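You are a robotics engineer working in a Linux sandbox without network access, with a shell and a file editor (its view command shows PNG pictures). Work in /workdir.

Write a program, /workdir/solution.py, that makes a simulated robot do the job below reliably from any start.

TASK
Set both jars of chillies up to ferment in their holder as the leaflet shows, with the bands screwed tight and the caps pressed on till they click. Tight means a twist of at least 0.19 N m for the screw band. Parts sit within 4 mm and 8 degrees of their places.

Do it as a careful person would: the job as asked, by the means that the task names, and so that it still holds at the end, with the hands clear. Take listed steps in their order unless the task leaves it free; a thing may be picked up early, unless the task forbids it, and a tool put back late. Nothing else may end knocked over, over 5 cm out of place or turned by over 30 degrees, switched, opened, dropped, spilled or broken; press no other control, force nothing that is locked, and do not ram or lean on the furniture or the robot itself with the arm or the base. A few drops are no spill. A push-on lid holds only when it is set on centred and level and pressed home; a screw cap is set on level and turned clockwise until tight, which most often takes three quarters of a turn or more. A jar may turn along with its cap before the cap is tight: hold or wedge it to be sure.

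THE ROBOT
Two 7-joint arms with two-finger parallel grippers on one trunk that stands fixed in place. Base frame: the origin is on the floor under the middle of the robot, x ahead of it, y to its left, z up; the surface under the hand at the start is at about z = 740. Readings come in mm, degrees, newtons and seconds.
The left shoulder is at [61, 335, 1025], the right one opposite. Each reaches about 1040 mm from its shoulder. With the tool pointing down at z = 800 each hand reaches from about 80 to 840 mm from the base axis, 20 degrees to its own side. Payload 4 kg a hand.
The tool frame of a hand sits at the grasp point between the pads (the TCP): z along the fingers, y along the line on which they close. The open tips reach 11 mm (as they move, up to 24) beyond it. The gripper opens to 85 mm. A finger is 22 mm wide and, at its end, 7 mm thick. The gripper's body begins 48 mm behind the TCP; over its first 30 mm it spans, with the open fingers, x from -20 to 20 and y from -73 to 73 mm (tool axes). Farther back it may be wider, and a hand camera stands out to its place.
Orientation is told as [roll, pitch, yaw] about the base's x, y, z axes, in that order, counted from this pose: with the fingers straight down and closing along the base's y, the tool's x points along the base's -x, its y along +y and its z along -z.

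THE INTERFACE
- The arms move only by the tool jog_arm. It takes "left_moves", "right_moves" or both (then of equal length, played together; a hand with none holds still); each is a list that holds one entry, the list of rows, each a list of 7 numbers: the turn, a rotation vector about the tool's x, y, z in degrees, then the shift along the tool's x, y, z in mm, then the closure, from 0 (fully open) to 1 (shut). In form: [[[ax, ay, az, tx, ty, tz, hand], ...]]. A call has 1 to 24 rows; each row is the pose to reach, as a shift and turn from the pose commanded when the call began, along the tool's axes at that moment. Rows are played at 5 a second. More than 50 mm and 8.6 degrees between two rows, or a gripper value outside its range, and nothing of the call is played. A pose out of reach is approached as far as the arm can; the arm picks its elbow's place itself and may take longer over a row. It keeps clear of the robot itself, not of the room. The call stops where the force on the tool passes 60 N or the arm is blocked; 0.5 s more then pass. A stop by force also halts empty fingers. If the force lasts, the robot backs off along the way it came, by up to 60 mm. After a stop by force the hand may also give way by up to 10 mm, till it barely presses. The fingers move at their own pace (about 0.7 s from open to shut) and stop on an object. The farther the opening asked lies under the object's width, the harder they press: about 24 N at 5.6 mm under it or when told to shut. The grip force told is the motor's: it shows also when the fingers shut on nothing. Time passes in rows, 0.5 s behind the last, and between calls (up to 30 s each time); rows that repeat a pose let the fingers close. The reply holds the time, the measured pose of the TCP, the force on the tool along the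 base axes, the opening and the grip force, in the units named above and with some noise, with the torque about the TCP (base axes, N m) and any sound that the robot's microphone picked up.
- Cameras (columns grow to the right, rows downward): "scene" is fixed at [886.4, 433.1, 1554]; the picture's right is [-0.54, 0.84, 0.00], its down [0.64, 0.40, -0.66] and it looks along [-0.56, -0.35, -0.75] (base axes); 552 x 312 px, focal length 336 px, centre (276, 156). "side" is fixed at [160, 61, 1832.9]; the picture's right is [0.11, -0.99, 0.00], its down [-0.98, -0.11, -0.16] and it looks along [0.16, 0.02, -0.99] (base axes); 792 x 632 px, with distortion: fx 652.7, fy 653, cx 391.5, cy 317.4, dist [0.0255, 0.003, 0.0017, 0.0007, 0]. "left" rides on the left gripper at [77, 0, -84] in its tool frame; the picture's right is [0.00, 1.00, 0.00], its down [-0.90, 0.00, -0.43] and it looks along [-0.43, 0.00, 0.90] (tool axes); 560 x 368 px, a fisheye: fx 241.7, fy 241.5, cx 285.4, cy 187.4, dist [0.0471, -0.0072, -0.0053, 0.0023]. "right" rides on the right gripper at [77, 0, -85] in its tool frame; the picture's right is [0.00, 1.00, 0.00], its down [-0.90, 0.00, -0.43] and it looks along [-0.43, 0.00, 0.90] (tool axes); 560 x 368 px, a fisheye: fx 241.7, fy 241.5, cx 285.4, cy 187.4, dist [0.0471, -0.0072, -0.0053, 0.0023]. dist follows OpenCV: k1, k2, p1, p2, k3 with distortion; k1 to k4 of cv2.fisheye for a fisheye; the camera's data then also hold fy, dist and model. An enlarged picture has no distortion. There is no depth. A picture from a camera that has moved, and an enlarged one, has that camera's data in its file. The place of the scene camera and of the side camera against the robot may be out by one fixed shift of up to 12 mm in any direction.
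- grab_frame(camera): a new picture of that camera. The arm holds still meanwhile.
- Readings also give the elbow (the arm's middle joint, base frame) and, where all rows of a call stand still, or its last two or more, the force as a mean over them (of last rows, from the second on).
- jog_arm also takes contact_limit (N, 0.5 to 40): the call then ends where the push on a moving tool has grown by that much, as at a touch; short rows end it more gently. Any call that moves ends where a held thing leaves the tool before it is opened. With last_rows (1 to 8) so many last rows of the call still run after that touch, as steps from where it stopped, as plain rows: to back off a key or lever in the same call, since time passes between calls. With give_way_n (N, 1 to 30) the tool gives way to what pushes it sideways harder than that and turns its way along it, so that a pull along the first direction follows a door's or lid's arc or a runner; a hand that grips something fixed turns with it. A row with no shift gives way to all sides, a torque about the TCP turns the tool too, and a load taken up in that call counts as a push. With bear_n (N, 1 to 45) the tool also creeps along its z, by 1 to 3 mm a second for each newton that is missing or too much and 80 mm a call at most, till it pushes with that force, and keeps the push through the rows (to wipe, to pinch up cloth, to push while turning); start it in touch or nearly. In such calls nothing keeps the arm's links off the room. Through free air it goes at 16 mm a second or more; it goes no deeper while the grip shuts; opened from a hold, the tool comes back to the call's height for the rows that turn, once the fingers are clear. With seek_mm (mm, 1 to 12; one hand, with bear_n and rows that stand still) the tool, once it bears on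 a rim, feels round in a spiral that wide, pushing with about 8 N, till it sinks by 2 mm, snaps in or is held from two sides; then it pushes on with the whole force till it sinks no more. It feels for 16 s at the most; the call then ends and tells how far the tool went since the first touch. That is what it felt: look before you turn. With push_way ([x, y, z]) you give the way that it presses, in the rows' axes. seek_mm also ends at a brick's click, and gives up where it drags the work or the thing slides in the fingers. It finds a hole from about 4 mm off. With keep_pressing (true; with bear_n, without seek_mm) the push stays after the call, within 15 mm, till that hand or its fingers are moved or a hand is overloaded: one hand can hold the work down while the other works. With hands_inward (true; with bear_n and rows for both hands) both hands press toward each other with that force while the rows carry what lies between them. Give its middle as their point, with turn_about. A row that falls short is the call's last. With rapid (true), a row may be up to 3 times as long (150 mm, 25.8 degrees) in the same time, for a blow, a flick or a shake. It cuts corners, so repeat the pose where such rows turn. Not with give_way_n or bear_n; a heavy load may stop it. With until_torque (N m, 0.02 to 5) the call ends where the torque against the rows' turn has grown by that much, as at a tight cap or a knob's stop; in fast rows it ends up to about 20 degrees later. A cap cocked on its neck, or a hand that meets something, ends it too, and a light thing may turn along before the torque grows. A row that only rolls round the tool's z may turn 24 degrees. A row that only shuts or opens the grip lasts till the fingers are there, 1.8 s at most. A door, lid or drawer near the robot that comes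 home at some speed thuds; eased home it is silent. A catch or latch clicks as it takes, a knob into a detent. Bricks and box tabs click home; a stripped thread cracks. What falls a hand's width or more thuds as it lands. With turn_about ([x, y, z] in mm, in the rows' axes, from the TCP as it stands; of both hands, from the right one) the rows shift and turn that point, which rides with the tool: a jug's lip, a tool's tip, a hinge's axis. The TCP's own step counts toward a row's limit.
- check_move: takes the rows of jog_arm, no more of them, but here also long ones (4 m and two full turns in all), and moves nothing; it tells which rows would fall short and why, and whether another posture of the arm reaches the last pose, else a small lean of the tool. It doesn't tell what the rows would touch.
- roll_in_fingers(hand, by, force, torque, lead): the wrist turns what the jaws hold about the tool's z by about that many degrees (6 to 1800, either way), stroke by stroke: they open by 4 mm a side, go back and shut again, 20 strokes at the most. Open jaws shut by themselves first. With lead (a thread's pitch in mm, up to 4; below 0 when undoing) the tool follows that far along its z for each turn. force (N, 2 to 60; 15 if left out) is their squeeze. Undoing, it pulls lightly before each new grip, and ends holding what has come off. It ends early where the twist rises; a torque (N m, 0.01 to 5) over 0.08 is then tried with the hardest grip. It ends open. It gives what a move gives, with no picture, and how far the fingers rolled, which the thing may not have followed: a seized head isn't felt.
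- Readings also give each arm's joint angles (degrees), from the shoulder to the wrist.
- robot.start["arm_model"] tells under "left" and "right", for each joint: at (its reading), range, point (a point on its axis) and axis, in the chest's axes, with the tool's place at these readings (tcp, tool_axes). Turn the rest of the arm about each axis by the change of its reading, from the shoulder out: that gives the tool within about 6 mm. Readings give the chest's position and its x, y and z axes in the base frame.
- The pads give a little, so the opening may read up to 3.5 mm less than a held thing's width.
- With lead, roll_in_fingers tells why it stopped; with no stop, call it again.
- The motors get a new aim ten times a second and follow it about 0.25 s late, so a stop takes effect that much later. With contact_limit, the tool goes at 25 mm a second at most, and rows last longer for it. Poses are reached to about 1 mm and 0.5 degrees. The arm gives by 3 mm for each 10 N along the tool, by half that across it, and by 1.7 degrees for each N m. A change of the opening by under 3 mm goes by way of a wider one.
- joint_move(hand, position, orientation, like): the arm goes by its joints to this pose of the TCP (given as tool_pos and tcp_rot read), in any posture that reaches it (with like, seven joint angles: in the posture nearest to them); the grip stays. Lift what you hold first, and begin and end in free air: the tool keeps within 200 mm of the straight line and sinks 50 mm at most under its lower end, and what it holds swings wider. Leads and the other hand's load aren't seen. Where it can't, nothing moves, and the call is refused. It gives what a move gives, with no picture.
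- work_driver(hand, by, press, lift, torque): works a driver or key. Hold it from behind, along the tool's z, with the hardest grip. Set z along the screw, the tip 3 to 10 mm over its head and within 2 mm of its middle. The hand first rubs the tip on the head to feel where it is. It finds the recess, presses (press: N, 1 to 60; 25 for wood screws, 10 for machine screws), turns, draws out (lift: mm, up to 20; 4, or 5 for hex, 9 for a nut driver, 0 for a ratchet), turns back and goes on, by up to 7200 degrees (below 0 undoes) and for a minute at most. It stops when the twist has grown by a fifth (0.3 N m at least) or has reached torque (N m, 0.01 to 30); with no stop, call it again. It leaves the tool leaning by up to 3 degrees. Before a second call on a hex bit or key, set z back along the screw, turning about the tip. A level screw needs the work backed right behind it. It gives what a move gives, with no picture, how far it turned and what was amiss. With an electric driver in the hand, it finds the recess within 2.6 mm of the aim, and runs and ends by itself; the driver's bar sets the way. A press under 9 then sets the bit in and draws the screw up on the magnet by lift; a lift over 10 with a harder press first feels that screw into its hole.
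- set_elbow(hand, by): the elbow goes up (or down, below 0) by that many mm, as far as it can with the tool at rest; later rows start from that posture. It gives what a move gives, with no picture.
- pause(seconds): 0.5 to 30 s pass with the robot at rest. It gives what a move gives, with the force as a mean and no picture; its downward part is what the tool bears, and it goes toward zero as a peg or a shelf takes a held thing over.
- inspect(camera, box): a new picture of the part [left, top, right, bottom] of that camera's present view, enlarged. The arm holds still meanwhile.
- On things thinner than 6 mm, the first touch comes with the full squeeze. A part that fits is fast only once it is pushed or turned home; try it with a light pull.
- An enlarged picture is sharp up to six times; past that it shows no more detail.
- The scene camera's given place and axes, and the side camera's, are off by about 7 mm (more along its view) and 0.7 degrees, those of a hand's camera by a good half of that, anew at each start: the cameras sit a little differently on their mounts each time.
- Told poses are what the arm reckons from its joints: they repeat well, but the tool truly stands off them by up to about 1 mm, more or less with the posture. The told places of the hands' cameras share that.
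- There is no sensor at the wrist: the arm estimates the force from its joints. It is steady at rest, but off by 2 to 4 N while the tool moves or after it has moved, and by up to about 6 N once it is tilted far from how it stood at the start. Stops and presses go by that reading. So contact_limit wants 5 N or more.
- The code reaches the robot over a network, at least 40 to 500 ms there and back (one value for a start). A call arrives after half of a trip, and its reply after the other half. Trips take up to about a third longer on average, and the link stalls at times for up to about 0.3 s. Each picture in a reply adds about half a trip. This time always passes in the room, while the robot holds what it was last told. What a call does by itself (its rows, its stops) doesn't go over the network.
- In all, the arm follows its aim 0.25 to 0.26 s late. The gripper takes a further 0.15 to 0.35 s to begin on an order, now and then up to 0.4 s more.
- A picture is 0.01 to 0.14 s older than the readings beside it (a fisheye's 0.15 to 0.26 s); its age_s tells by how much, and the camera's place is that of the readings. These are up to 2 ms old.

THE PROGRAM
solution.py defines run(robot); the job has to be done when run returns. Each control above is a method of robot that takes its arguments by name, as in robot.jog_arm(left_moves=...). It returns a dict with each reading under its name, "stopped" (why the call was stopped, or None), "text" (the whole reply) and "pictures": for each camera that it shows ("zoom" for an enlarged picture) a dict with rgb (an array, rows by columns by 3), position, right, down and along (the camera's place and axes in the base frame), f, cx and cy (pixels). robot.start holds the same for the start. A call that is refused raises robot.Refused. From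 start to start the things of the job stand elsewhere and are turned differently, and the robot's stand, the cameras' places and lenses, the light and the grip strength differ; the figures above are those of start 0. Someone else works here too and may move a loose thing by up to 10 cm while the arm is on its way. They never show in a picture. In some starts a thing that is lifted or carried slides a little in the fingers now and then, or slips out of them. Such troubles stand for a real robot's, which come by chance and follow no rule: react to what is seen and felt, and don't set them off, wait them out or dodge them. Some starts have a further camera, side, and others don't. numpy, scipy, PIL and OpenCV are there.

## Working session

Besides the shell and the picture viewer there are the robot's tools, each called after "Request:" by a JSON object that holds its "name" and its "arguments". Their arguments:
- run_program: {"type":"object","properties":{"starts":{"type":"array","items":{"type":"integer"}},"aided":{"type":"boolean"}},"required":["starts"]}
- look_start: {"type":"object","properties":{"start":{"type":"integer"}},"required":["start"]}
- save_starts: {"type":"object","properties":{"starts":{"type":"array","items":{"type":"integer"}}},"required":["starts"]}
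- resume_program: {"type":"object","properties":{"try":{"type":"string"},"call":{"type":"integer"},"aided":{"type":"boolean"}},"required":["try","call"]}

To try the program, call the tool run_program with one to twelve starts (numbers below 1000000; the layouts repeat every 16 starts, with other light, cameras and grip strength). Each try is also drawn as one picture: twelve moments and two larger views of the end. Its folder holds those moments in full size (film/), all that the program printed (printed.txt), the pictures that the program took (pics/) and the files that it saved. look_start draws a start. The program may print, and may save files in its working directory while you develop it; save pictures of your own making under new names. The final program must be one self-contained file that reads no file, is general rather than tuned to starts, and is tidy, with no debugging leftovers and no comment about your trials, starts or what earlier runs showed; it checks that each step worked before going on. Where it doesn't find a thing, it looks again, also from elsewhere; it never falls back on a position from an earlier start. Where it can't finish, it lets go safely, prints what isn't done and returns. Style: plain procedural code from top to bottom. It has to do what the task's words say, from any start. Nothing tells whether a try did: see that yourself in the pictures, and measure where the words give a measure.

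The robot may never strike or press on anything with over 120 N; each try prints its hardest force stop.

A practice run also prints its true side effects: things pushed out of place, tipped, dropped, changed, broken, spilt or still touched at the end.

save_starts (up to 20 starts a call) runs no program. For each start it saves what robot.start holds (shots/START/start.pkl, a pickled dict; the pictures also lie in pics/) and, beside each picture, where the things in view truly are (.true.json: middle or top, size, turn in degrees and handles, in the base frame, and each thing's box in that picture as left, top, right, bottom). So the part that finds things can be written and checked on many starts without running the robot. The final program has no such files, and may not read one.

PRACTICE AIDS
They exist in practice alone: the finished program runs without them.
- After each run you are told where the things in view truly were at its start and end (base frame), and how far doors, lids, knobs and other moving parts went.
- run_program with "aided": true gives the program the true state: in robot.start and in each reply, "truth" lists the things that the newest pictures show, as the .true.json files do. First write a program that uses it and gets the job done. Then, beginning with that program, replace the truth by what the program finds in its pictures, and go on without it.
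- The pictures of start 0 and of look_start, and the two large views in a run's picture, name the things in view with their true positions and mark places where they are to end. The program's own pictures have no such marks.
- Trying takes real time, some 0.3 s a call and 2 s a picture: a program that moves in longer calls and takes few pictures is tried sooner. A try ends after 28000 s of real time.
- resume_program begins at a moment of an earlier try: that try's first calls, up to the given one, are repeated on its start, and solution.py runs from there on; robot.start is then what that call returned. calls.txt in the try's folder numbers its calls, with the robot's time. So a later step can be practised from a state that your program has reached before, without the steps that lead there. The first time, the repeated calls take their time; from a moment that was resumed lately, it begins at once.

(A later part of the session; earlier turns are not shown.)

```bash
cd /workdir; wc -l dev/*.py; cat dev/a_head.py; cat dev/build.sh
```

```text
   126 dev/a_head.py
   400 dev/b_vis.py
   239 dev/c_arm.py
   594 dev/d_task.py
    16 dev/mont.py
    40 dev/off.py
    38 dev/rp.py
    13 dev/t_cal.py
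    20 dev/t_close.py
    38 dev/t_col.py
    54 dev/t_dim.py
    17 dev/t_dim0.py
    14 dev/t_fing.py
     8 dev/t_j.py
    25 dev/t_surv.py
   109 dev/v0.py
    77 dev/x_core.py
    54 dev/x_mech.py
    16 dev/x_run.py
    92 dev/z_debug.py
  1990 total
"""Sets two jars of chillies up to ferment, as the leaflet shows.

All lengths are mm and all angles degrees, in the robot's base frame. Every part is a body of
revolution: its pose is the centre of its foot (pos) and the direction from foot to top (axis).
"""
import cv2
import numpy as np
from scipy.optimize import least_squares
from scipy.spatial import cKDTree
from scipy.spatial.transform import Rotation

UP = np.array([0.0, 0.0, 1.0])
TABLE_Z, BOARD_Z, HOLDER_Z, POCKET_FLOOR_Z = 740.0, 750.0, 780.0, 762.0
HOLDER_HALF, POCKET_OFFSET, POCKET_RADIUS = (45.0, 105.0), 55.0, 30.0
GOOD_SCORE, SURE_SCORE = .42, .6

# Colours as ranges of log(R/G), log(B/G) and brightness in a white-balanced picture.
COLOURS = {
    'blue': ((-.32, -.13), (.15, .35), (.15, 9)),
    'pale': ((-.11, .08), (-.14, .13), (.42, 9)),
    'black': ((-.16, .10), (-.10, .20), (0, .40)),
    'gold': ((-.10, .16), (-.70, -.28), (.25, 9)),
    'yellow': ((.03, .30), (-9, -.48), (.25, 9)),
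    'orange': ((.23, .90), (-9, .02), (.25, 9)),
    'red': ((.35, 9), (-.45, .25), (.10, 9)),
    'green': ((-9, -.13), (-9, .05), (.08, 9)),
}

# profile: the outer contour (r, z); rings: circular edges (r, z); walls: cylinder sides (r, z0, z1);
# solids: what hides edges (r0, r1, z0, z1); skin: (colour, r, z); spot: the telling face (colour, r0, r1, z);
# grip: the width there and the fingertips' height; seat: the height of its foot over the pocket's floor.
JAR = dict(profile=[(27, 0), (29.1, 3), (29.1, 80), (24.5, 100)], walls=[], solids=[(0, 29.1, 0, 70)],
           rings=[(29.2, 30), (29.2, 46), (25.5, 70), (21.5, 100)], colour_inside=[1, -1, 1, 1],
           grip=(58, 45), seat=0)
SHAPES = {
    'red jar': dict(JAR, tint='red tint', skin=[('red', 29.2, 38), ('red', 12, 70)], spot=('red', 0, 17, 78)),
    'green jar': dict(JAR, tint='green tint', skin=[('green', 29.2, 38), ('green', 12, 70)], spot=('green', 0, 17, 78)),
    'weight': dict(profile=[(19.1, 0), (20.5, 1.4), (20.5, 9), (7, 9), (7, 26)], walls=[(7, 9, 25)],
                   rings=[(20.5, 9), (20.5, 1.4), (6, 26), (7, 9)], solids=[(0, 20.5, 1.4, 9), (0, 7, 9, 25)],
                   skin=[('pale', 17, 9), ('pale', 3, 26)], spot=('pale', 0, 18, 9), grip=(14, 16), seat=70),
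    'lid': dict(profile=[(21, 0), (24.4, 6), (24.4, 9), (10, 9), (10, 24)], walls=[(10, 9, 24)],
                rings=[(24.4, 9), (24.4, 6), (10, 24), (10, 9)], solids=[(0, 24.4, 6, 9), (0, 10, 9, 24)],
                skin=[('pale', 20, 9), ('black', 6, 24)], spot=('black', 0, 9, 18), grip=(20, 12), seat=94),
    'grommet': dict(profile=[(10, 9), (10, 24)], walls=[(10, 9, 24)], rings=[(10, 24), (10, 9)],
                    solids=[(0, 10, 9, 24)], skin=[('black', 7, 24)]),
    'band': dict(profile=[(28.3, 0), (27.9, 16)], walls=[],
                 rings=[(27.85, 16), (19.8, 16), (28.3, 0)], solids=[(19.8, 27.9, 0, 16)],
                 skin=[('gold', 22.5, 16), ('gold', 25.5, 16)], spot=('gold', 21, 27, 16), grip=(56, 3), seat=96),
    'cup': dict(profile=[(4.7, 0), (4.7, 12), (16, 17), (16, 66)], walls=[(16, 17, 66), (4.7, 0, 12)],
                rings=[(15.9, 66), (14, 66), (4.05, 61), (16, 17)], solids=[(14, 16, 17, 66), (0, 16, 13, 17)],
                skin=[('pale', 15, 66), ('pale', 2, 61), ('pale', 4.7, 6)], spot=('ridge', 13.5, 16.5, 66),
                grip=(32, 44), seat=103),
    'bell': dict(profile=[(10.9, 0), (10.9, 36)], walls=[(10.9, 2, 33)],
                 rings=[(9.6, 36), (10.9, 1)], solids=[(0, 10.9, 1, 33), (0, 9.6, 0, 36)],
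                 skin=[('yellow', 6, 36), ('yellow', 10.9, 26)], spot=('yellow', 0, 9, 28), grip=(22, 24), seat=130),
    'cap': dict(profile=[(19.5, 0), (19, 12)], walls=[],
                rings=[(18.95, 12), (19.5, 0)], solids=[(0, 19, 0, 12)],
                skin=[('orange', 8, 12), ('orange', 16, 12)], spot=('orange', 0, 17, 12), grip=(39, 3), seat=160),
}
ON_EACH_JAR = ['weight', 'lid', 'band', 'cup', 'bell', 'cap']


class Mishap(Exception):
    """A step did not go as meant."""


# ---------------------------------------------------------------- geometry

def turn(vector):
    return Rotation.from_rotvec(vector, degrees=True).as_matrix()


def unit(v):
    return v / np.maximum(np.linalg.norm(v, axis=-1, keepdims=True), 1e-12)


def heading(angle):
    return np.array([np.cos(np.radians(angle)), np.sin(np.radians(angle)), 0.0])


def bearing(v):
    return np.degrees(np.arctan2(v[1], v[0]))


def angle_between(a, b):
    return np.degrees(np.arctan2(np.linalg.norm(np.cross(a, b)), np.dot(a, b)))


def lean_to(axis):
    """The rotation vector that tips the vertical onto this axis."""
    return unit(np.cross(UP, axis)) * angle_between(UP, axis)


def circle(r, z, n):
    """Points on a circle about the z axis, and their tangents."""
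    a = (np.arange(n) + .5) * 2 * np.pi / n
    return np.c_[r * np.cos(a), r * np.sin(a), np.full(n, z)], np.c_[-np.sin(a), np.cos(a), np.zeros(n)]


def height(kind):
    return SHAPES[kind]['profile'][-1][1]


def radius(kind):
    return max(r for r, _ in SHAPES[kind]['profile'])


def middle(part):
    return part['pos'] + part['axis'] * height(part['kind']) / 2


def top(part):
    return part['pos'] + part['axis'] * height(part['kind'])


def tilt(part):
    return angle_between(UP, part['axis'])


def surface(part):
    """Points all over the outside of a part."""
    profile = np.array(SHAPES[part['kind']]['profile'], float)
    rings = np.vstack([np.linspace(a, b, int(np.linalg.norm(b - a) / 7) + 2) for a, b in zip(profile, profile[1:])])
    return np.vstack([circle(r, z, 24)[0] for r, z in rings]) @ turn(lean_to(part['axis'])).T + part['pos']


#!/bin/bash
cd /workdir; cat dev/a_head.py dev/b_vis.py dev/c_arm.py dev/d_task.py > /tmp/final.py
if [ "$1" = final ]; then cp /tmp/final.py solution.py; else cat /tmp/final.py dev/z_debug.py > solution.py; [ -n "$1" ] && echo "$1" >> solution.py; fi
python3 -c "import ast;ast.parse(open('solution.py').read())"; python3 -m pyflakes /tmp/final.py 2>/dev/null; wc -l /tmp/final.py
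```

```bash
cd /workdir; cat dev/b_vis.py
```

```text
# ---------------------------------------------------------------- pictures

def remounted(pic, mount):
    """The picture with its camera shifted and turned by the mounting error."""
    return {**pic, 'eye': pic['eye'] + mount[:3] @ pic['axes'], 'axes': turn(mount[3:6]) @ pic['axes']}


def prepare(raw, white):
    """A white-balanced picture with its pinhole camera."""
    u, _, vt = np.linalg.svd(np.array([raw['right'], raw['down'], raw['along']]))
    image = cv2.GaussianBlur((raw['rgb'] / white).astype(np.float32), (0, 0), .8)
    smooth = cv2.GaussianBlur(image, (0, 0), .8) + .03
    tones = np.log(smooth[..., 0] / smooth[..., 1]), np.log(smooth[..., 2] / smooth[..., 1]), smooth.max(2) - .03
    return dict(image=image, tones=tones, eye=np.array(raw['position'], float), axes=u @ vt, f=raw['f'],
                centre=np.array([raw['cx'], raw['cy']]) - .5, clear=np.ones(image.shape[:2], np.float32), layers={})


def project(pic, points):
    c = (points - pic['eye']) @ pic['axes'].T
    return c[..., :2] / np.maximum(c[..., 2:], 1) * pic['f'] + pic['centre']


def sample(image, uv, border=cv2.BORDER_CONSTANT):
    uv = uv.astype(np.float32)
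    return cv2.remap(image, uv[..., 0], uv[..., 1], cv2.INTER_LINEAR, borderMode=border)


def layer(pic, name):
    """How much each pixel shows a colour, a thin bright line, or a jar's tint."""
    if name not in pic['layers']:
        red, blue, _ = pic['tones']
        if name == 'ridge':
            size = 2 * int(3 * pic['f'] / (pic['eye'][2] - HOLDER_Z)) + 1
            value = np.minimum(6 * cv2.morphologyEx(pic['image'].min(2), cv2.MORPH_TOPHAT, np.ones((size, size))), 1)
        elif name == 'red tint':
            value = np.clip(red - .3, 0, .5)
        elif name == 'green tint':
            value = np.clip(-red - .5 * np.maximum(blue, -.4) - .15, 0, .4)
        else:
            value = np.all([(t > low) & (t < high) for t, (low, high) in zip(pic['tones'], COLOURS[name])], 0)
        pic['layers'][name] = value.astype(np.float32)
    return pic['layers'][name]


def plan_grid(centre, half, step):
    x, y = np.meshgrid(*[c + np.arange(-h, h + 1, step) for c, h in zip(centre[:2], half)])
    return np.dstack([x, y, np.zeros_like(x)])


def from_above(pic, image, grid, z):
    """The image laid onto the level plane z."""
    return sample(image * pic['clear'], project(pic, grid + z * UP))


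def across(pic, points, tangents):
    """Where outline points lie in the picture, with the directions along and across the outline."""
    uv = project(pic, points)
    along = unit(project(pic, points + .1 * tangents) - uv)
    return uv, along, along[:, ::-1] * [1, -1]


def contrast(difference, sense):
    return np.linalg.norm(difference, axis=2) if sense is None else np.maximum(difference * sense[:, None], 0)


def find_edges(pic, points, tangents, image, sense, reach):
    """The best edge within reach (pixels) of each outline point: place, normal and weight."""
    uv, along, normal = across(pic, points, tangents)
    step = .5 if reach < 6 else 1.0
    s = np.arange(-reach - 1, reach + 1.01, step)
    line = uv[:, None] + s[:, None] * normal[:, None]
    profile = sum(sample(image, line + a * along[:, None], cv2.BORDER_REPLICATE) for a in (-1.5, 0, 1.5)) / 3
    g = 100 * contrast(profile[:, 2:] - profile[:, :-2], sense) / step
    s = s[1:-1]
    peak = g * (g >= np.roll(g, 1, 1)) * (g >= np.roll(g, -1, 1))
    k = 1 + np.argmax((np.sqrt(peak) * np.exp(-.7 * (s / reach) ** 2))[:, 1:-1], axis=1)
    i = np.arange(len(k))
    before, crest, after = g[i, k - 1], g[i, k], g[i, k + 1]
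    shift = s[k] + step * np.clip(.5 * (before - after) / np.minimum(before - 2 * crest + after, -1e-6), -1, 1)
    weight = np.clip((peak[i, k] - 1) / 4, 0, 1) * (sample(pic['clear'], uv[None])[0] > .99)
    return uv + shift[:, None] * normal, normal, weight


# ---------------------------------------------------------------- fitting the parts

def in_sight(shape, points, eye):
    """Which points of a part its own body does not hide; all in the part's frame."""
    ray = points[:, None] + unit(eye - points)[:, None] * np.r_[np.arange(.8, 6, .6), np.arange(6, 70, 2)][:, None]
    r, z = np.hypot(ray[..., 0], ray[..., 1]), ray[..., 2]
    hidden = [((r > r0 + .1 * np.sign(r0 - .01)) & (r < r1 - .1) & (z > z0 + .1) & (z < z1 - .1)).any(1)
              for r0, r1, z0, z1 in shape['solids']]
    return ~np.any(hidden, 0)


def outline(pic, part):
    """The part's visible edges (points, tangents), the image that shows them, and their sense in it."""
    shape, frame = SHAPES[part['kind']], turn(lean_to(part['axis']))
    eye = (pic['eye'] - part['pos']) @ frame
    curves = [circle(r, z, max(16, int(2.4 * r))) for r, z in shape['rings']]
    distance = np.hypot(*eye[:2])
    for r, z0, z1 in shape['walls']:
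        if distance > 1.05 * r:
            z = np.linspace(z0, z1, int((z1 - z0) / 2.6) + 2)[1:-1, None]
            for side in (-1, 1):
                way = bearing(eye) + side * np.degrees(np.arccos(r / distance))
                curves.append((r * heading(way) + z * UP, UP + 0 * z))
    points, tangents = np.vstack([c[0] for c in curves]), np.vstack([c[1] for c in curves])
    keep, image, sense = in_sight(shape, points, eye), pic['image'], None
    if 'tint' in shape:
        # A jar shows its label from the front, and its chillies in full colour only through the mouth.
        r_chillies, r_mouth = (np.hypot(*(eye + (points - eye) * ((z - eye[2]) / (points[:, 2:] - eye[2])))[:, :2].T)
                               for z in (70, 100))
        facing = (unit(points[:, :2]) * unit(eye - points)[:, :2]).sum(1) > .06
        keep &= np.where(points[:, 2] < 50, facing, (r_chillies < 25.6) & (r_mouth < 21.6))
        image, sense = layer(pic, shape['tint']), np.repeat(shape['colour_inside'], [len(c[0]) for c in curves])[keep]
    return points[keep] @ frame.T + part['pos'], tangents[keep] @ frame.T, image, sense


def pixels_per_mm(pic, part):
    return pic['f'] / np.linalg.norm(pic['eye'] - middle(part))


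def match(pic, part, reach):
    """The part's outline points and the edges found within reach (mm) of them."""
    curve, pixels = outline(pic, part), max(1.5, np.round(reach * pixels_per_mm(pic, part)))
    return curve[0], pixels, *find_edges(pic, *curve, pixels)


def slide(pic, part, span):
    """The part shifted on the level, by up to span, to where its outline meets the most contrast."""
    points, tangents, image, sense = outline(pic, part)
    shifts = plan_grid((0, 0), (span, span), 1.5).reshape(-1, 3)
    uv = project(pic, points[:, None] + shifts)
    step = across(pic, points, tangents)[2][:, None] * 1.2 * pixels_per_mm(pic, part)
    votes = contrast(sample(image, uv + step, cv2.BORDER_REPLICATE) - sample(image, uv - step, cv2.BORDER_REPLICATE), sense)
    return dict(part, pos=part['pos'] + shifts[np.argmax((np.minimum(votes, .15) * sample(pic['clear'], uv)).sum(0))])


def rate(pic, part):
    """How well the picture shows the part's edges, and its colours, at this pose; each from 0 to 1."""
    shape, frame = SHAPES[part['kind']], turn(lean_to(part['axis']))
    points, reach, edges, _, weight = match(pic, part, .5)
    uv = project(pic, points)
    shown = sample(pic['clear'], uv[None])[0] > .99
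    if shown.mean() < .5:
        return 0.0, 0.0
    on_edge = np.sqrt(weight) * (np.linalg.norm(edges - uv, axis=1) < .75 * reach)
    colours = []
    for colour, r, z in shape['skin']:
        points = circle(r, z, 32)[0]
        uv = project(pic, points @ frame.T + part['pos'])[None]
        keep = in_sight(shape, points, (pic['eye'] - part['pos']) @ frame) & (sample(pic['clear'], uv)[0] > .99)
        if keep.sum() > 4:
            colours.append(sample(layer(pic, colour), uv)[0, keep].mean())
    return on_edge[shown].mean(), min(1, 1.25 * np.mean(colours or [0]))


def fit(pics, part, reach=3.0, slack=(30, 10, 20)):
    """Moves a part onto its edges in the pictures; slack is how far it may go sideways, up and in tilt."""
    first, part = part, dict(part)
    stiffness = np.square(3 / np.array([slack[0], slack[0], slack[1]] + [np.radians(slack[2])] * 3))
    for near in [r for r in (8, 5.5, 4, 3, 2, 1.3, .8, .5, .4) if r <= reach]:
        rows, gaps, weights, scales = [], [], [], []
        for pic in pics:
            points, pixels, edges, normal, weight = match(pic, part, near)
            c = (points - pic['eye']) @ pic['axes'].T
            pull = np.c_[normal, -(normal * c[:, :2]).sum(1) / c[:, 2]] * (pic['f'] / c[:, 2:]) @ pic['axes']
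            rows.append(np.c_[pull, np.cross(points - part['pos'], pull)])
            gaps.append(((edges - project(pic, points)) * normal).sum(1))
            weights.append(weight)
            scales.append(np.full(len(weight), max(.7, pixels / 3)))
        rows, gaps, weights, scales = (np.concatenate(a) for a in (rows, gaps, weights, scales))
        strayed = np.r_[part['pos'] - first['pos'], np.cross(first['axis'], part['axis'])]
        x = np.zeros(6)
        for _ in range(5):
            w = weights / (1 + ((rows @ x - gaps) / scales) ** 2) / scales ** 2
            x = np.linalg.solve(rows.T @ (w[:, None] * rows) + np.diag(stiffness), rows.T @ (w * gaps) - stiffness * strayed)
        part.update(pos=part['pos'] + x[:3], axis=turn(np.degrees(x[3:])) @ part['axis'])
    edges, colours = np.mean([rate(pic, part) for pic in pics], 0)
    return dict(part, edges=edges, colours=colours, score=edges * (.5 + .5 * colours))


def spots(pic, face, grid, allowed):
    """Places, best first, where the picture shows this face of a part."""
    colour, r0, r1, z = face
    step = grid[0, 1, 0] - grid[0, 0, 0]
    r = np.hypot(*np.mgrid[-20:21, -20:21]) * step
    inside, around = (r >= r0) & (r <= r1), (r > r1 + 3) & (r < r1 + 8) | (r < r0 - 3)
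    plane = from_above(pic, layer(pic, colour), grid, BOARD_Z - 3 + z)
    response = cv2.filter2D(plane, -1, inside / inside.sum() - around / around.sum())
    peaks = np.argwhere(allowed & (response > .2) & (response == cv2.dilate(response, np.ones((15, 15)))))
    peaks = sorted(peaks, key=lambda p: -response[tuple(p)])[:6]
    return [grid[tuple(p)] + (BOARD_Z - 3 + z) * UP for p in peaks]


def ground(board, points):
    """The height of the board or the table under these points."""
    return np.where((points[..., :2] @ board[:, :2].T < board[:, 2]).all(-1), BOARD_Z, TABLE_Z)


def hover_gap(board, part):
    """How far the part floats above the ground; negative if it sinks in."""
    points = surface(part)
    return (points[:, 2] - ground(board - [0, 0, 3], points)).min()


def settled(board, part, eye):
    """The part moved along the line of sight until it rests on the ground."""
    ray = middle(part) - eye
    return dict(part, pos=part['pos'] - ray * hover_gap(board, part) / ray[2])


def rest_axes(board, kind, spot):
    """The ways a part may rest here: upright, tipped off the edge of the board, or lying."""
    if kind in ('bell', 'cup'):
        return [UP] + [heading(way) for way in range(0, 180 if kind == 'bell' else 360, 30)]
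    outside = board[:, :2] @ spot[:2] - board[:, 2]
    edges = [np.r_[edge[:2], 0] for edge, d in zip(board, outside) if -15 < d < radius(kind) + 15]
    ways = edges + ([unit(sum(edges))] if len(edges) > 1 else [])
    tilts = (11, 17) if 'jar' in kind else (13, 21, 29)
    return [UP] + [unit(UP + way * np.tan(np.radians(t))) for way in ways for t in tilts]


def best_pose(pic, board, kind, spot, axes):
    """The best fit of a part seen at the spot, starting from each of these axes."""
    best = dict(score=-1)
    for axis in axes:
        seen = SHAPES[kind]['spot'][3] if axis[2] else height(kind) / 2
        part = settled(board, dict(kind=kind, pos=spot - seen * axis, axis=axis), pic['eye'])
        part = settled(board, slide(pic, part, 12), pic['eye'])
        part = fit([pic], part, 3, (30, 3, 3 if axis is UP else 8))
        part['score'] -= min(.15, .025 * max(0, abs(hover_gap(board, part)) - 2)) + .03 * (axis is not UP)
        best = max(best, part, key=lambda p: p['score'])
        if best['score'] > .9 and axis is UP and kind == 'bell':
            break
    return best


def open_ground(world, grid):
    """Where loose parts can be: on or beside the board, but not on the holder or the leaflet."""
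    board, leaflet = world['board'], world['leaflet']
    allowed = ((grid[..., :2] @ board[:, :2].T - board[:, 2]).max(-1) < 150) & off_holder(world['holder'], grid, 0)
    if leaflet:
        depth, across_it = grid @ heading(leaflet['way']), grid @ heading(leaflet['way'] + 90)
        allowed &= (depth < leaflet['foot']) | (across_it < leaflet['ends'][0]) | (across_it > leaflet['ends'][1])
    return allowed


def detect(pic, world, kind, grid, lying=False):
    """All parts of this kind that the picture shows on the ground; cups are sought standing or lying."""
    found = []
    for spot in spots(pic, ('pale', 0, 13, 16) if lying else SHAPES[kind]['spot'], grid, open_ground(world, grid)):
        axes = rest_axes(world['board'], kind, spot)
        if kind == 'cup':
            axes = axes[1:] if lying else axes[:1]
        found.append(best_pose(pic, world['board'], kind, spot, axes))
    return [part for part in found if part['score'] > (GOOD_SCORE if 'jar' in kind else SURE_SCORE)]


def overlap(a, b):
    return np.linalg.norm((middle(a) - middle(b))[:2]) < max(.7 * (radius(a['kind']) + radius(b['kind'])), 21)


def strongest(candidates):
    """The best-rated parts that do not overlap, best first."""
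    kept = []
    for part in sorted(candidates, key=lambda p: -p['score']):
        if not any(overlap(part, p) for p in kept):
            kept.append(part)
    return kept


# ---------------------------------------------------------------- holder, board and leaflet

def disc(size):
    return cv2.getStructuringElement(cv2.MORPH_ELLIPSE, (size, size))


def regions(mask, grid):
    """The contours (x, y) of a mask's regions, largest first."""
    contours = cv2.findContours(mask.astype(np.uint8), cv2.RETR_EXTERNAL, cv2.CHAIN_APPROX_NONE)[0]
    return [grid[c[:, 0, 1], c[:, 0, 0], :2].astype(np.float32) for c in sorted(contours, key=cv2.contourArea)[::-1]]


def spot_holder(pic):
    """A rough (x, y, yaw) of the holder, a white block of known size; None if it does not show."""
    grid = plan_grid(pic['eye'], (450, 450), 3)
    plane = from_above(pic, pic['image'].min(2), grid, HOLDER_Z)
    best, least = None, 45
    for level in np.percentile(plane[plane > 0], range(40, 96, 5)):
        for contour in regions(cv2.morphologyEx(np.uint8(plane > level), cv2.MORPH_OPEN, np.ones((9, 9))), grid):
            (x, y), (a, b), angle = cv2.minAreaRect(contour)
            misfit = abs(min(a, b) - 2 * HOLDER_HALF[0]) + abs(max(a, b) - 2 * HOLDER_HALF[1])
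            misfit += 100 * (1 - cv2.contourArea(contour) / max(a * b, 1))
            if misfit < least:
                best, least = np.array([x, y, (angle + (90 if a > b else 0) + 90) % 180 - 90]), misfit
    return best


def on_holder(holder, points):
    """Points given from the middle of the holder's top, in the base frame."""
    return np.asarray(points, float) @ turn(holder[2] * UP).T + [holder[0], holder[1], HOLDER_Z]


def off_holder(holder, points, margin):
    return (np.abs((points - on_holder(holder, [0, 0, 0])) @ turn(holder[2] * UP))[..., :2] - HOLDER_HALF).max(-1) > margin


def fit_holder(pics, holder, reach, mount_free=False):
    """Fits the holder's (x, y, yaw) to edges within reach (pixels), and if asked the camera's mounting error."""
    along, curves = np.linspace(-.93, .93, 30)[:, None], []
    for side in (-1, 1):
        rim, tangents = circle(POCKET_RADIUS, 0, 48)
        curves.append((rim + [0, side * POCKET_OFFSET, 0], tangents))
        for out, way, (a, b) in ((0, 90, HOLDER_HALF), (90, 0, HOLDER_HALF[::-1])):
            curves.append((side * a * heading(out) + along * b * heading(way), heading(way) + 0 * along))
    points, tangents = np.vstack([c[0] for c in curves]), np.vstack([c[1] for c in curves])
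    stiffness = np.r_[2, 2, 2, 20, 20, 20] * (1 if mount_free else 1e3)
    x = np.r_[np.zeros(6), holder]
    for near in [r for r in (24, 16, 10, 6, 3, 2) if r <= reach]:
        found = [find_edges(remounted(pic, x), on_holder(x[6:], points), tangents @ turn(x[8] * UP).T,
                            pic['image'], None, near) for pic in pics]

        def gaps(x):
            return np.concatenate([((project(remounted(pic, x), on_holder(x[6:], points)) - edges) * normal).sum(1)
                                   for pic, (edges, normal, _) in zip(pics, found)])

        def cost(x):
            r = weights * gaps(x) / scale
            return np.r_[np.sign(r) * scale * np.sqrt(np.log1p(r * r)), x[:6] * stiffness]

        weights, scale = np.concatenate([f[2] for f in found]), max(1, near / 3)
        x = least_squares(cost, x).x
    return x[:6], x[6:], np.mean((np.abs(gaps(x)) < 1.5) & (weights > .3))


def shared_view(pics, colour, grid):
    """Where every picture that covers a place of the board's level shows this colour."""
    seen = np.array([from_above(pic, 1.0, grid, BOARD_Z - 1) > .99 for pic in pics])
    shows = np.array([from_above(pic, layer(pic, colour), grid, BOARD_Z - 1) > .5 for pic in pics])
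    return seen.any(0) & (shows | ~seen).all(0), (shows & seen).any(0)


def find_board(pics, grid):
    """The blue board's four edges, each as its outward normal (x, y) and its offset."""
    blue = cv2.morphologyEx(np.uint8(shared_view(pics, 'blue', grid)[1]), cv2.MORPH_OPEN, disc(7))
    contour = regions(cv2.morphologyEx(blue, cv2.MORPH_CLOSE, disc(7)), grid)[0]
    corners, edges = cv2.boxPoints(cv2.minAreaRect(contour)), []
    for a, b in zip(corners, np.roll(corners, 1, 0)):
        normal = unit((a + b) / 2 - corners.mean(0))
        dx, dy, x, y = cv2.fitLine(contour[(a - contour) @ normal < 15], cv2.DIST_L1, 0, .01, .01)[:, 0]
        normal = np.array([dy, -dx]) * np.sign(np.dot([dy, -dx], normal))
        edges.append([*normal, normal @ [x, y] + 1])
    return np.array(edges, float)


def find_leaflet(pics, grid, holder):
    """The standing leaflet's foot: the way it faces from the holder, its offset that way, and its two ends."""
    pale = shared_view(pics, 'pale', grid)[0] & (grid[..., 0] > holder[0] + HOLDER_HALF[0] + 20)
    pale = cv2.morphologyEx(cv2.morphologyEx(np.uint8(pale), cv2.MORPH_OPEN, disc(5)), cv2.MORPH_CLOSE, disc(9))
    sheets = [contour for contour in regions(pale, grid) if cv2.contourArea(contour) > 8000]
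    if not sheets:
        return None
    contour = min(sheets, key=lambda c: np.linalg.norm(c - holder[:2], axis=1).min())
    depths = {way: contour @ heading(way)[:2] for way in range(-45, 46)}
    lines = [(way, depths[way].min() + d) for way in depths for d in range(2, 60, 2)]
    way, foot = max(lines, key=lambda line: (np.abs(depths[line[0]] - line[1]) < 3).sum())
    along = contour[np.abs(depths[way] - foot) < 6] @ heading(way + 90)[:2]
    return dict(way=way, foot=foot - 2, ends=(along.min() - 15, along.max() + 15))


def find_fixtures(pics, grid, world):
    """Points (x, y, z, wanted clearance) on the low white things around, and on the leaflet."""
    front, leaflet = world['board'][np.argmin(world['board'][:, 0])], world['leaflet']
    pale = shared_view(pics, 'pale', grid)[0] & open_ground(world, grid) & off_holder(world['holder'], grid, 14)
    pale &= grid[..., :2] @ front[:2] < front[2]
    for part in world['loose']:
        pale &= cKDTree(surface(part)[:, :2]).query(grid[..., :2], distance_upper_bound=12)[0] > 12
    pale = cv2.morphologyEx(np.uint8(pale), cv2.MORPH_OPEN, disc(5))
    fixtures = [with_margin(grid[::2, ::2][pale[::2, ::2] > 0] + (BOARD_Z + 17) * UP, 5)]
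    if leaflet:
        s, z = (a.reshape(-1, 1) for a in np.mgrid[leaflet['ends'][0]:leaflet['ends'][1] + 5:10, 0:271:10])
        wall = s * heading(leaflet['way'] + 90) + (leaflet['foot'] + .33 * z) * heading(leaflet['way'])
        fixtures.append(with_margin(wall + (TABLE_Z + z) * UP, 16))
    return np.vstack(fixtures)


def with_margin(points, margin):
    return np.c_[points, np.full(len(points), margin)]


def red_side(pic, holder):
    """From -1 to 1: whether the labels on the holder's front put the red jar on the right or the left."""
    y, z = np.meshgrid(np.arange(35, 76, 2), np.arange(-20, -9, 2))
    votes = 0
    for side in (-1, 1):
        uv = project(pic, on_holder(holder, np.dstack([0 * y - HOLDER_HALF[0], side * y, z])))
        votes += side * (sample(layer(pic, 'red'), uv) - sample(layer(pic, 'green'), uv)).mean() / 2
    return votes
```

```bash
cd /workdir; cat dev/c_arm.py
```

```text
# ---------------------------------------------------------------- the arms
# A hand's pose is (x, y, z, yaw, lean): fingers down, turned by yaw, then tipped by the rotation vector lean.

DOWN = np.diag([-1.0, 1.0, -1.0])
WRIST_LENGTH, WRIST_REACH, YAW_RANGE = 309.5, 715.0, 158.0
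CAMERA_SIDE, CAMERA_BACK = 77.0, 84.5


def pose_of(pos, yaw, lean=(0, 0, 0)):
    return np.r_[pos, yaw, lean].astype(float)


def frame_of(pose):
    return turn(pose[4:]) @ turn(pose[3] * UP) @ DOWN


def shifted(pose, shift):
    return np.r_[pose[:3] + shift, pose[3:]]


def pose_from(pos, frame, near_yaw):
    lean = lean_to(-frame[:, 2])
    yaw = bearing((turn(lean).T @ frame @ DOWN)[:, 0])
    return pose_of(pos, yaw + 360 * round((near_yaw - yaw) / 360), lean)


def easy_yaw(arm, pos):
    """The yaw at which the last joint is in the middle of its range."""
    return bearing(pos - arm['shoulder']) - 180


def possible_yaw(arm, pos, yaw):
    easy = easy_yaw(arm, pos)
    return easy + np.clip((yaw - easy + 180) % 360 - 180, -YAW_RANGE, YAW_RANGE)


def wrist_offset(arm, pose):
    return pose[:3] - WRIST_LENGTH * frame_of(pose)[:, 2] - arm['shoulder']


def within_reach(arm, pose):
    """The pose, drawn towards the shoulder on its level as far as the arm's length needs."""
    offset = wrist_offset(arm, pose)
    excess = np.hypot(*offset[:2]) - np.sqrt(WRIST_REACH ** 2 - offset[2] ** 2)
    return shifted(pose, -max(excess, 0) * heading(bearing(offset)))


def fingertip(width):
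    """How far the fingertips reach beyond the TCP at this opening."""
    return np.sqrt(55 ** 2 - (width / 2 - 7) ** 2) - 31.1


def note(arm, reply):
    side = arm['side']
    frame = Rotation.from_euler('xyz', reply[side + '_tcp_rot'], degrees=True).as_matrix() @ DOWN
    arm.update(pose=pose_from(reply[side + '_tool_pos'], frame, arm['goal'][3]), width=reply[side + '_gripper_width'])


def new_arm(robot, side):
    start, camera = robot.start, robot.start['pictures'][side]
    pos = np.array(start[side + '_tool_pos'], float)
    arm = dict(robot=robot, side=side, sign=1 if side == 'left' else -1, camera=camera, opening=85, held=None,
               mount=np.zeros(6), white=np.full(3, 200.0), parked=False, adrift=False, clicked=False)
    arm['shoulder'] = np.array([61.0, 335.0 * arm['sign'], 1025.0])
    last_joint = start[side + '_joint angles'][6] * np.sign(start['arm_model'][side]['axis'][6][2])
    arm['goal'] = pose_of(pos, easy_yaw(arm, pos) + last_joint)
    note(arm, start)
    frame = frame_of(arm['pose'])
    arm.update(goal=arm['pose'], eye=(camera['position'] - pos) @ frame,
               view=np.array([camera['right'], camera['down'], camera['along']]) @ frame)
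    return arm


def path(start, waypoints, step=45, swing=8.3):
    """Poses through the waypoints in even steps, pausing for one step at each corner."""
    poses = []
    for end in waypoints:
        change = end - start
        n = max(np.linalg.norm(change[:3]) / step, (abs(change[3]) + np.linalg.norm(change[4:])) / swing)
        if n > 1e-3:
            poses += poses[-1:] + list(np.linspace(start, end, int(np.ceil(n)) + 1)[1:])
        start = end
    return poses or [start]


def rows_for(arm, poses):
    frame = frame_of(arm['goal'])
    rows = [[*Rotation.from_matrix(frame.T @ frame_of(pose)).as_rotvec(degrees=True),
             *((pose - arm['goal'])[:3] @ frame), 1 - arm['opening'] / 85] for pose in poses]
    return {arm['side'] + '_moves': [np.array(rows).tolist()]}


def reachable(arm, waypoints):
    poses = path(arm['goal'], waypoints)
    poses = [poses[int(i)] for i in np.linspace(0, len(poses) - 1, min(24, len(poses)))]
    return 'every row is in reach' in arm['robot'].check_move(**rows_for(arm, poses))['text']


def move(arm, *waypoints, step=45, swing=8.3, hold=0, **options):
    """Goes through the waypoints and returns the last reply. Options are those of jog_arm."""
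    poses = path(arm['goal'], waypoints, step, swing)
    poses += poses[-1:] * hold
    arm['parked'] = False
    while poses:
        batch, poses, before = poses[:24], poses[24:], arm['goal']
        reply = arm['robot'].jog_arm(**rows_for(arm, batch), **options)
        arm['goal'] = batch[-1]
        note(arm, reply)
        error, stopped = arm['pose'] - arm['goal'], reply['stopped'] or ''
        arm['clicked'] |= 'snap' in reply['text']
        if stopped or 'bear_n' in options or np.linalg.norm(error[:3]) > 3:
            arm.update(goal=arm['pose'], adrift=True)
        elif np.linalg.norm((arm['goal'] - before)[:3]) > 20 and not poses:
            arm.update(goal=arm['goal'] + (1 if arm['adrift'] else .3) * error, adrift=False)
        if arm['held'] and arm['width'] < SHAPES[arm['held']['kind']]['grip'][0] - 7:
            kind, arm['held'] = arm['held']['kind'], None
            raise Mishap(f'the {kind} slipped out of the fingers')
        if 'left the tool' in stopped:
            return move(arm, *waypoints, step=step, swing=swing, hold=hold, **options)
        if stopped and not options:
            raise Mishap(f"the {arm['side']} arm was stopped")
        if stopped:
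            break
        if poses and arm['goal'] is arm['pose'] and np.linalg.norm((poses[0] - arm['goal'])[:3]) > 49:
            raise Mishap(f"the {arm['side']} arm fell short")
    return reply


def raised(arm, pose, level):
    """The pose lifted to this level, if it is lower."""
    return within_reach(arm, shifted(pose, max(level - pose[2], 0) * UP))


def set_fingers(arm, opening):
    arm['opening'] = min(opening, 85)
    move(arm, hold=1)


def carried(arm, pose=None):
    """The held part in the base frame, with the hand as it stands or at the given pose."""
    pose, held = arm['pose'] if pose is None else pose, arm['held']
    return dict(held, pos=pose[:3] + frame_of(pose) @ held['pos'], axis=frame_of(pose) @ held['axis'])


def in_hand(arm, part):
    frame = frame_of(arm['pose'])
    return dict(part, pos=(part['pos'] - arm['pose'][:3]) @ frame, axis=part['axis'] @ frame)


def hide(pic, points):
    cv2.fillConvexPoly(pic['clear'], cv2.convexHull(project(pic, points).astype(np.int32)), 0)


def snapshot(arm, point, half):
    """An enlarged picture from the hand of what lies within half (mm) of the point, with the fingers masked."""
    camera, pos, frame = arm['camera'], arm['pose'][:3], frame_of(arm['pose'])
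    ray = arm['view'] @ ((point - pos) @ frame - arm['eye'])
    centre = [camera['cx'], camera['cy']] + unit(ray[:2]) * camera['f'] * np.radians(angle_between(UP, ray)) * 1.01
    span, size = camera['f'] * np.arctan(half / np.linalg.norm(ray)), np.array(camera['rgb'].shape[1::-1])
    centre = np.clip(centre, 20, size - 20)
    box = np.r_[np.maximum(centre - span, 0), np.minimum(centre + span, size)].astype(int).tolist()
    raw = arm['robot'].inspect(camera=arm['side'], box=box)['pictures']['zoom']
    pic = remounted(prepare(raw, arm['white']), arm['mount'])
    inner, tip = arm['width'] / 2 - 1, fingertip(arm['width'])
    for side in (-1, 1):
        for half_width, thickness, end in ((12, 16, tip + 1), (20, 40, tip - 30)):
            corners = [[x, side * y, z] for x in (-half_width, half_width) for y in (inner, inner + thickness)
                       for z in (end, -60)]
            hide(pic, corners @ frame.T + pos)
    return pic


def view_pose(arm, point, yaw, distance, slant):
    """A pose from which the camera sees the point at this distance, so many degrees off the vertical."""
    yaw, slant = possible_yaw(arm, point, yaw), np.radians(slant)
    shift = (CAMERA_SIDE - distance * np.sin(slant)) * heading(yaw) + (distance * np.cos(slant) - CAMERA_BACK) * UP
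    return within_reach(arm, pose_of(point + shift, yaw))


# ---------------------------------------------------------------- keeping clear

def obstacles(world, but=None):
    """Points (x, y, z, wanted clearance) on everything that stands around, but for one part."""
    parts = [part for part in world['loose'] if not (but and overlap(part, but))]
    parts += [part for stack in world['stacks'] for part in stack['parts']]
    holder = on_holder(world['holder'], plan_grid((0, 0), HOLDER_HALF, 5).reshape(-1, 3))
    return np.vstack([world['fixtures'], with_margin(holder, 5)] + [with_margin(surface(part), 7) for part in parts])


def room(cloud, pose, opening, width, load=None):
    """The hand's least distance from the points, as a share of the clearance that each wants.

    The fingers sweep from the opening to the width; load holds the points of a held part in the tool frame.
    """
    x, y, z = ((cloud[:, :3] - pose[:3]) @ frame_of(pose)).T
    y, tip, outer = np.abs(y), fingertip(width), opening / 2
    blocks = [(np.abs(x) - 11, width / 2 - y, y - outer - 7, z - tip),
              (np.abs(x) - 9, width / 2 - y, y - outer - 13, z - tip + 7),
              (np.abs(x) - 16, y - outer - 24, z - tip + 36),
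              (np.abs(x) - 20, y - 73, z + 45),
              (np.hypot(x, y) - 48, z + 72),
              (np.abs(x - 60) - 42, y - 28, z + 66)]
    if load is not None:
        blocks.append((load[:, 0].min() - x, x - load[:, 0].max(), y - load[:, 1].max(), z - load[:, 2].max()))
    return (np.min([np.max(block, 0) for block in blocks], 0) / cloud[:, 3]).min()


def route(arm, world, pose):
    """Waypoints up, across and down to the pose, on the lowest level where hand and load are clear."""
    start, cloud = arm['goal'], obstacles(world) + [0, 0, 0, 12]
    load = surface(arm['held']) if arm['held'] else None
    width = arm['width'] if arm['held'] else max(arm['width'], arm['opening'])
    for z in max(start[2], pose[2]) + np.arange(0, 260, 13):
        a, b = raised(arm, start, z), raised(arm, pose, z)
        if z > 1080 or all(room(cloud, between, width, 0, load) > 1 for between in path(a, [b], 20, 12)):
            break
    return [a, b, pose]


def travel(arm, world, pose):
    move(arm, *route(arm, world, pose), step=35 if arm['held'] else 45, hold=2)
    if np.linalg.norm((arm['pose'] - pose)[:3]) > 8:
        raise Mishap(f"the {arm['side']} arm fell short")


def park(arm):
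    if not arm['parked']:
        place, goal = np.array([300, 480 * arm['sign'], 1080]), arm['goal']
        easy = easy_yaw(arm, place)
        move(arm, raised(arm, goal, 1040), pose_of(place, np.clip(goal[3], easy - 120, easy + 120)))
        arm['parked'] = True


def make_way(arms, arm):
    for other in arms:
        if other is not arm:
            park(other)
```

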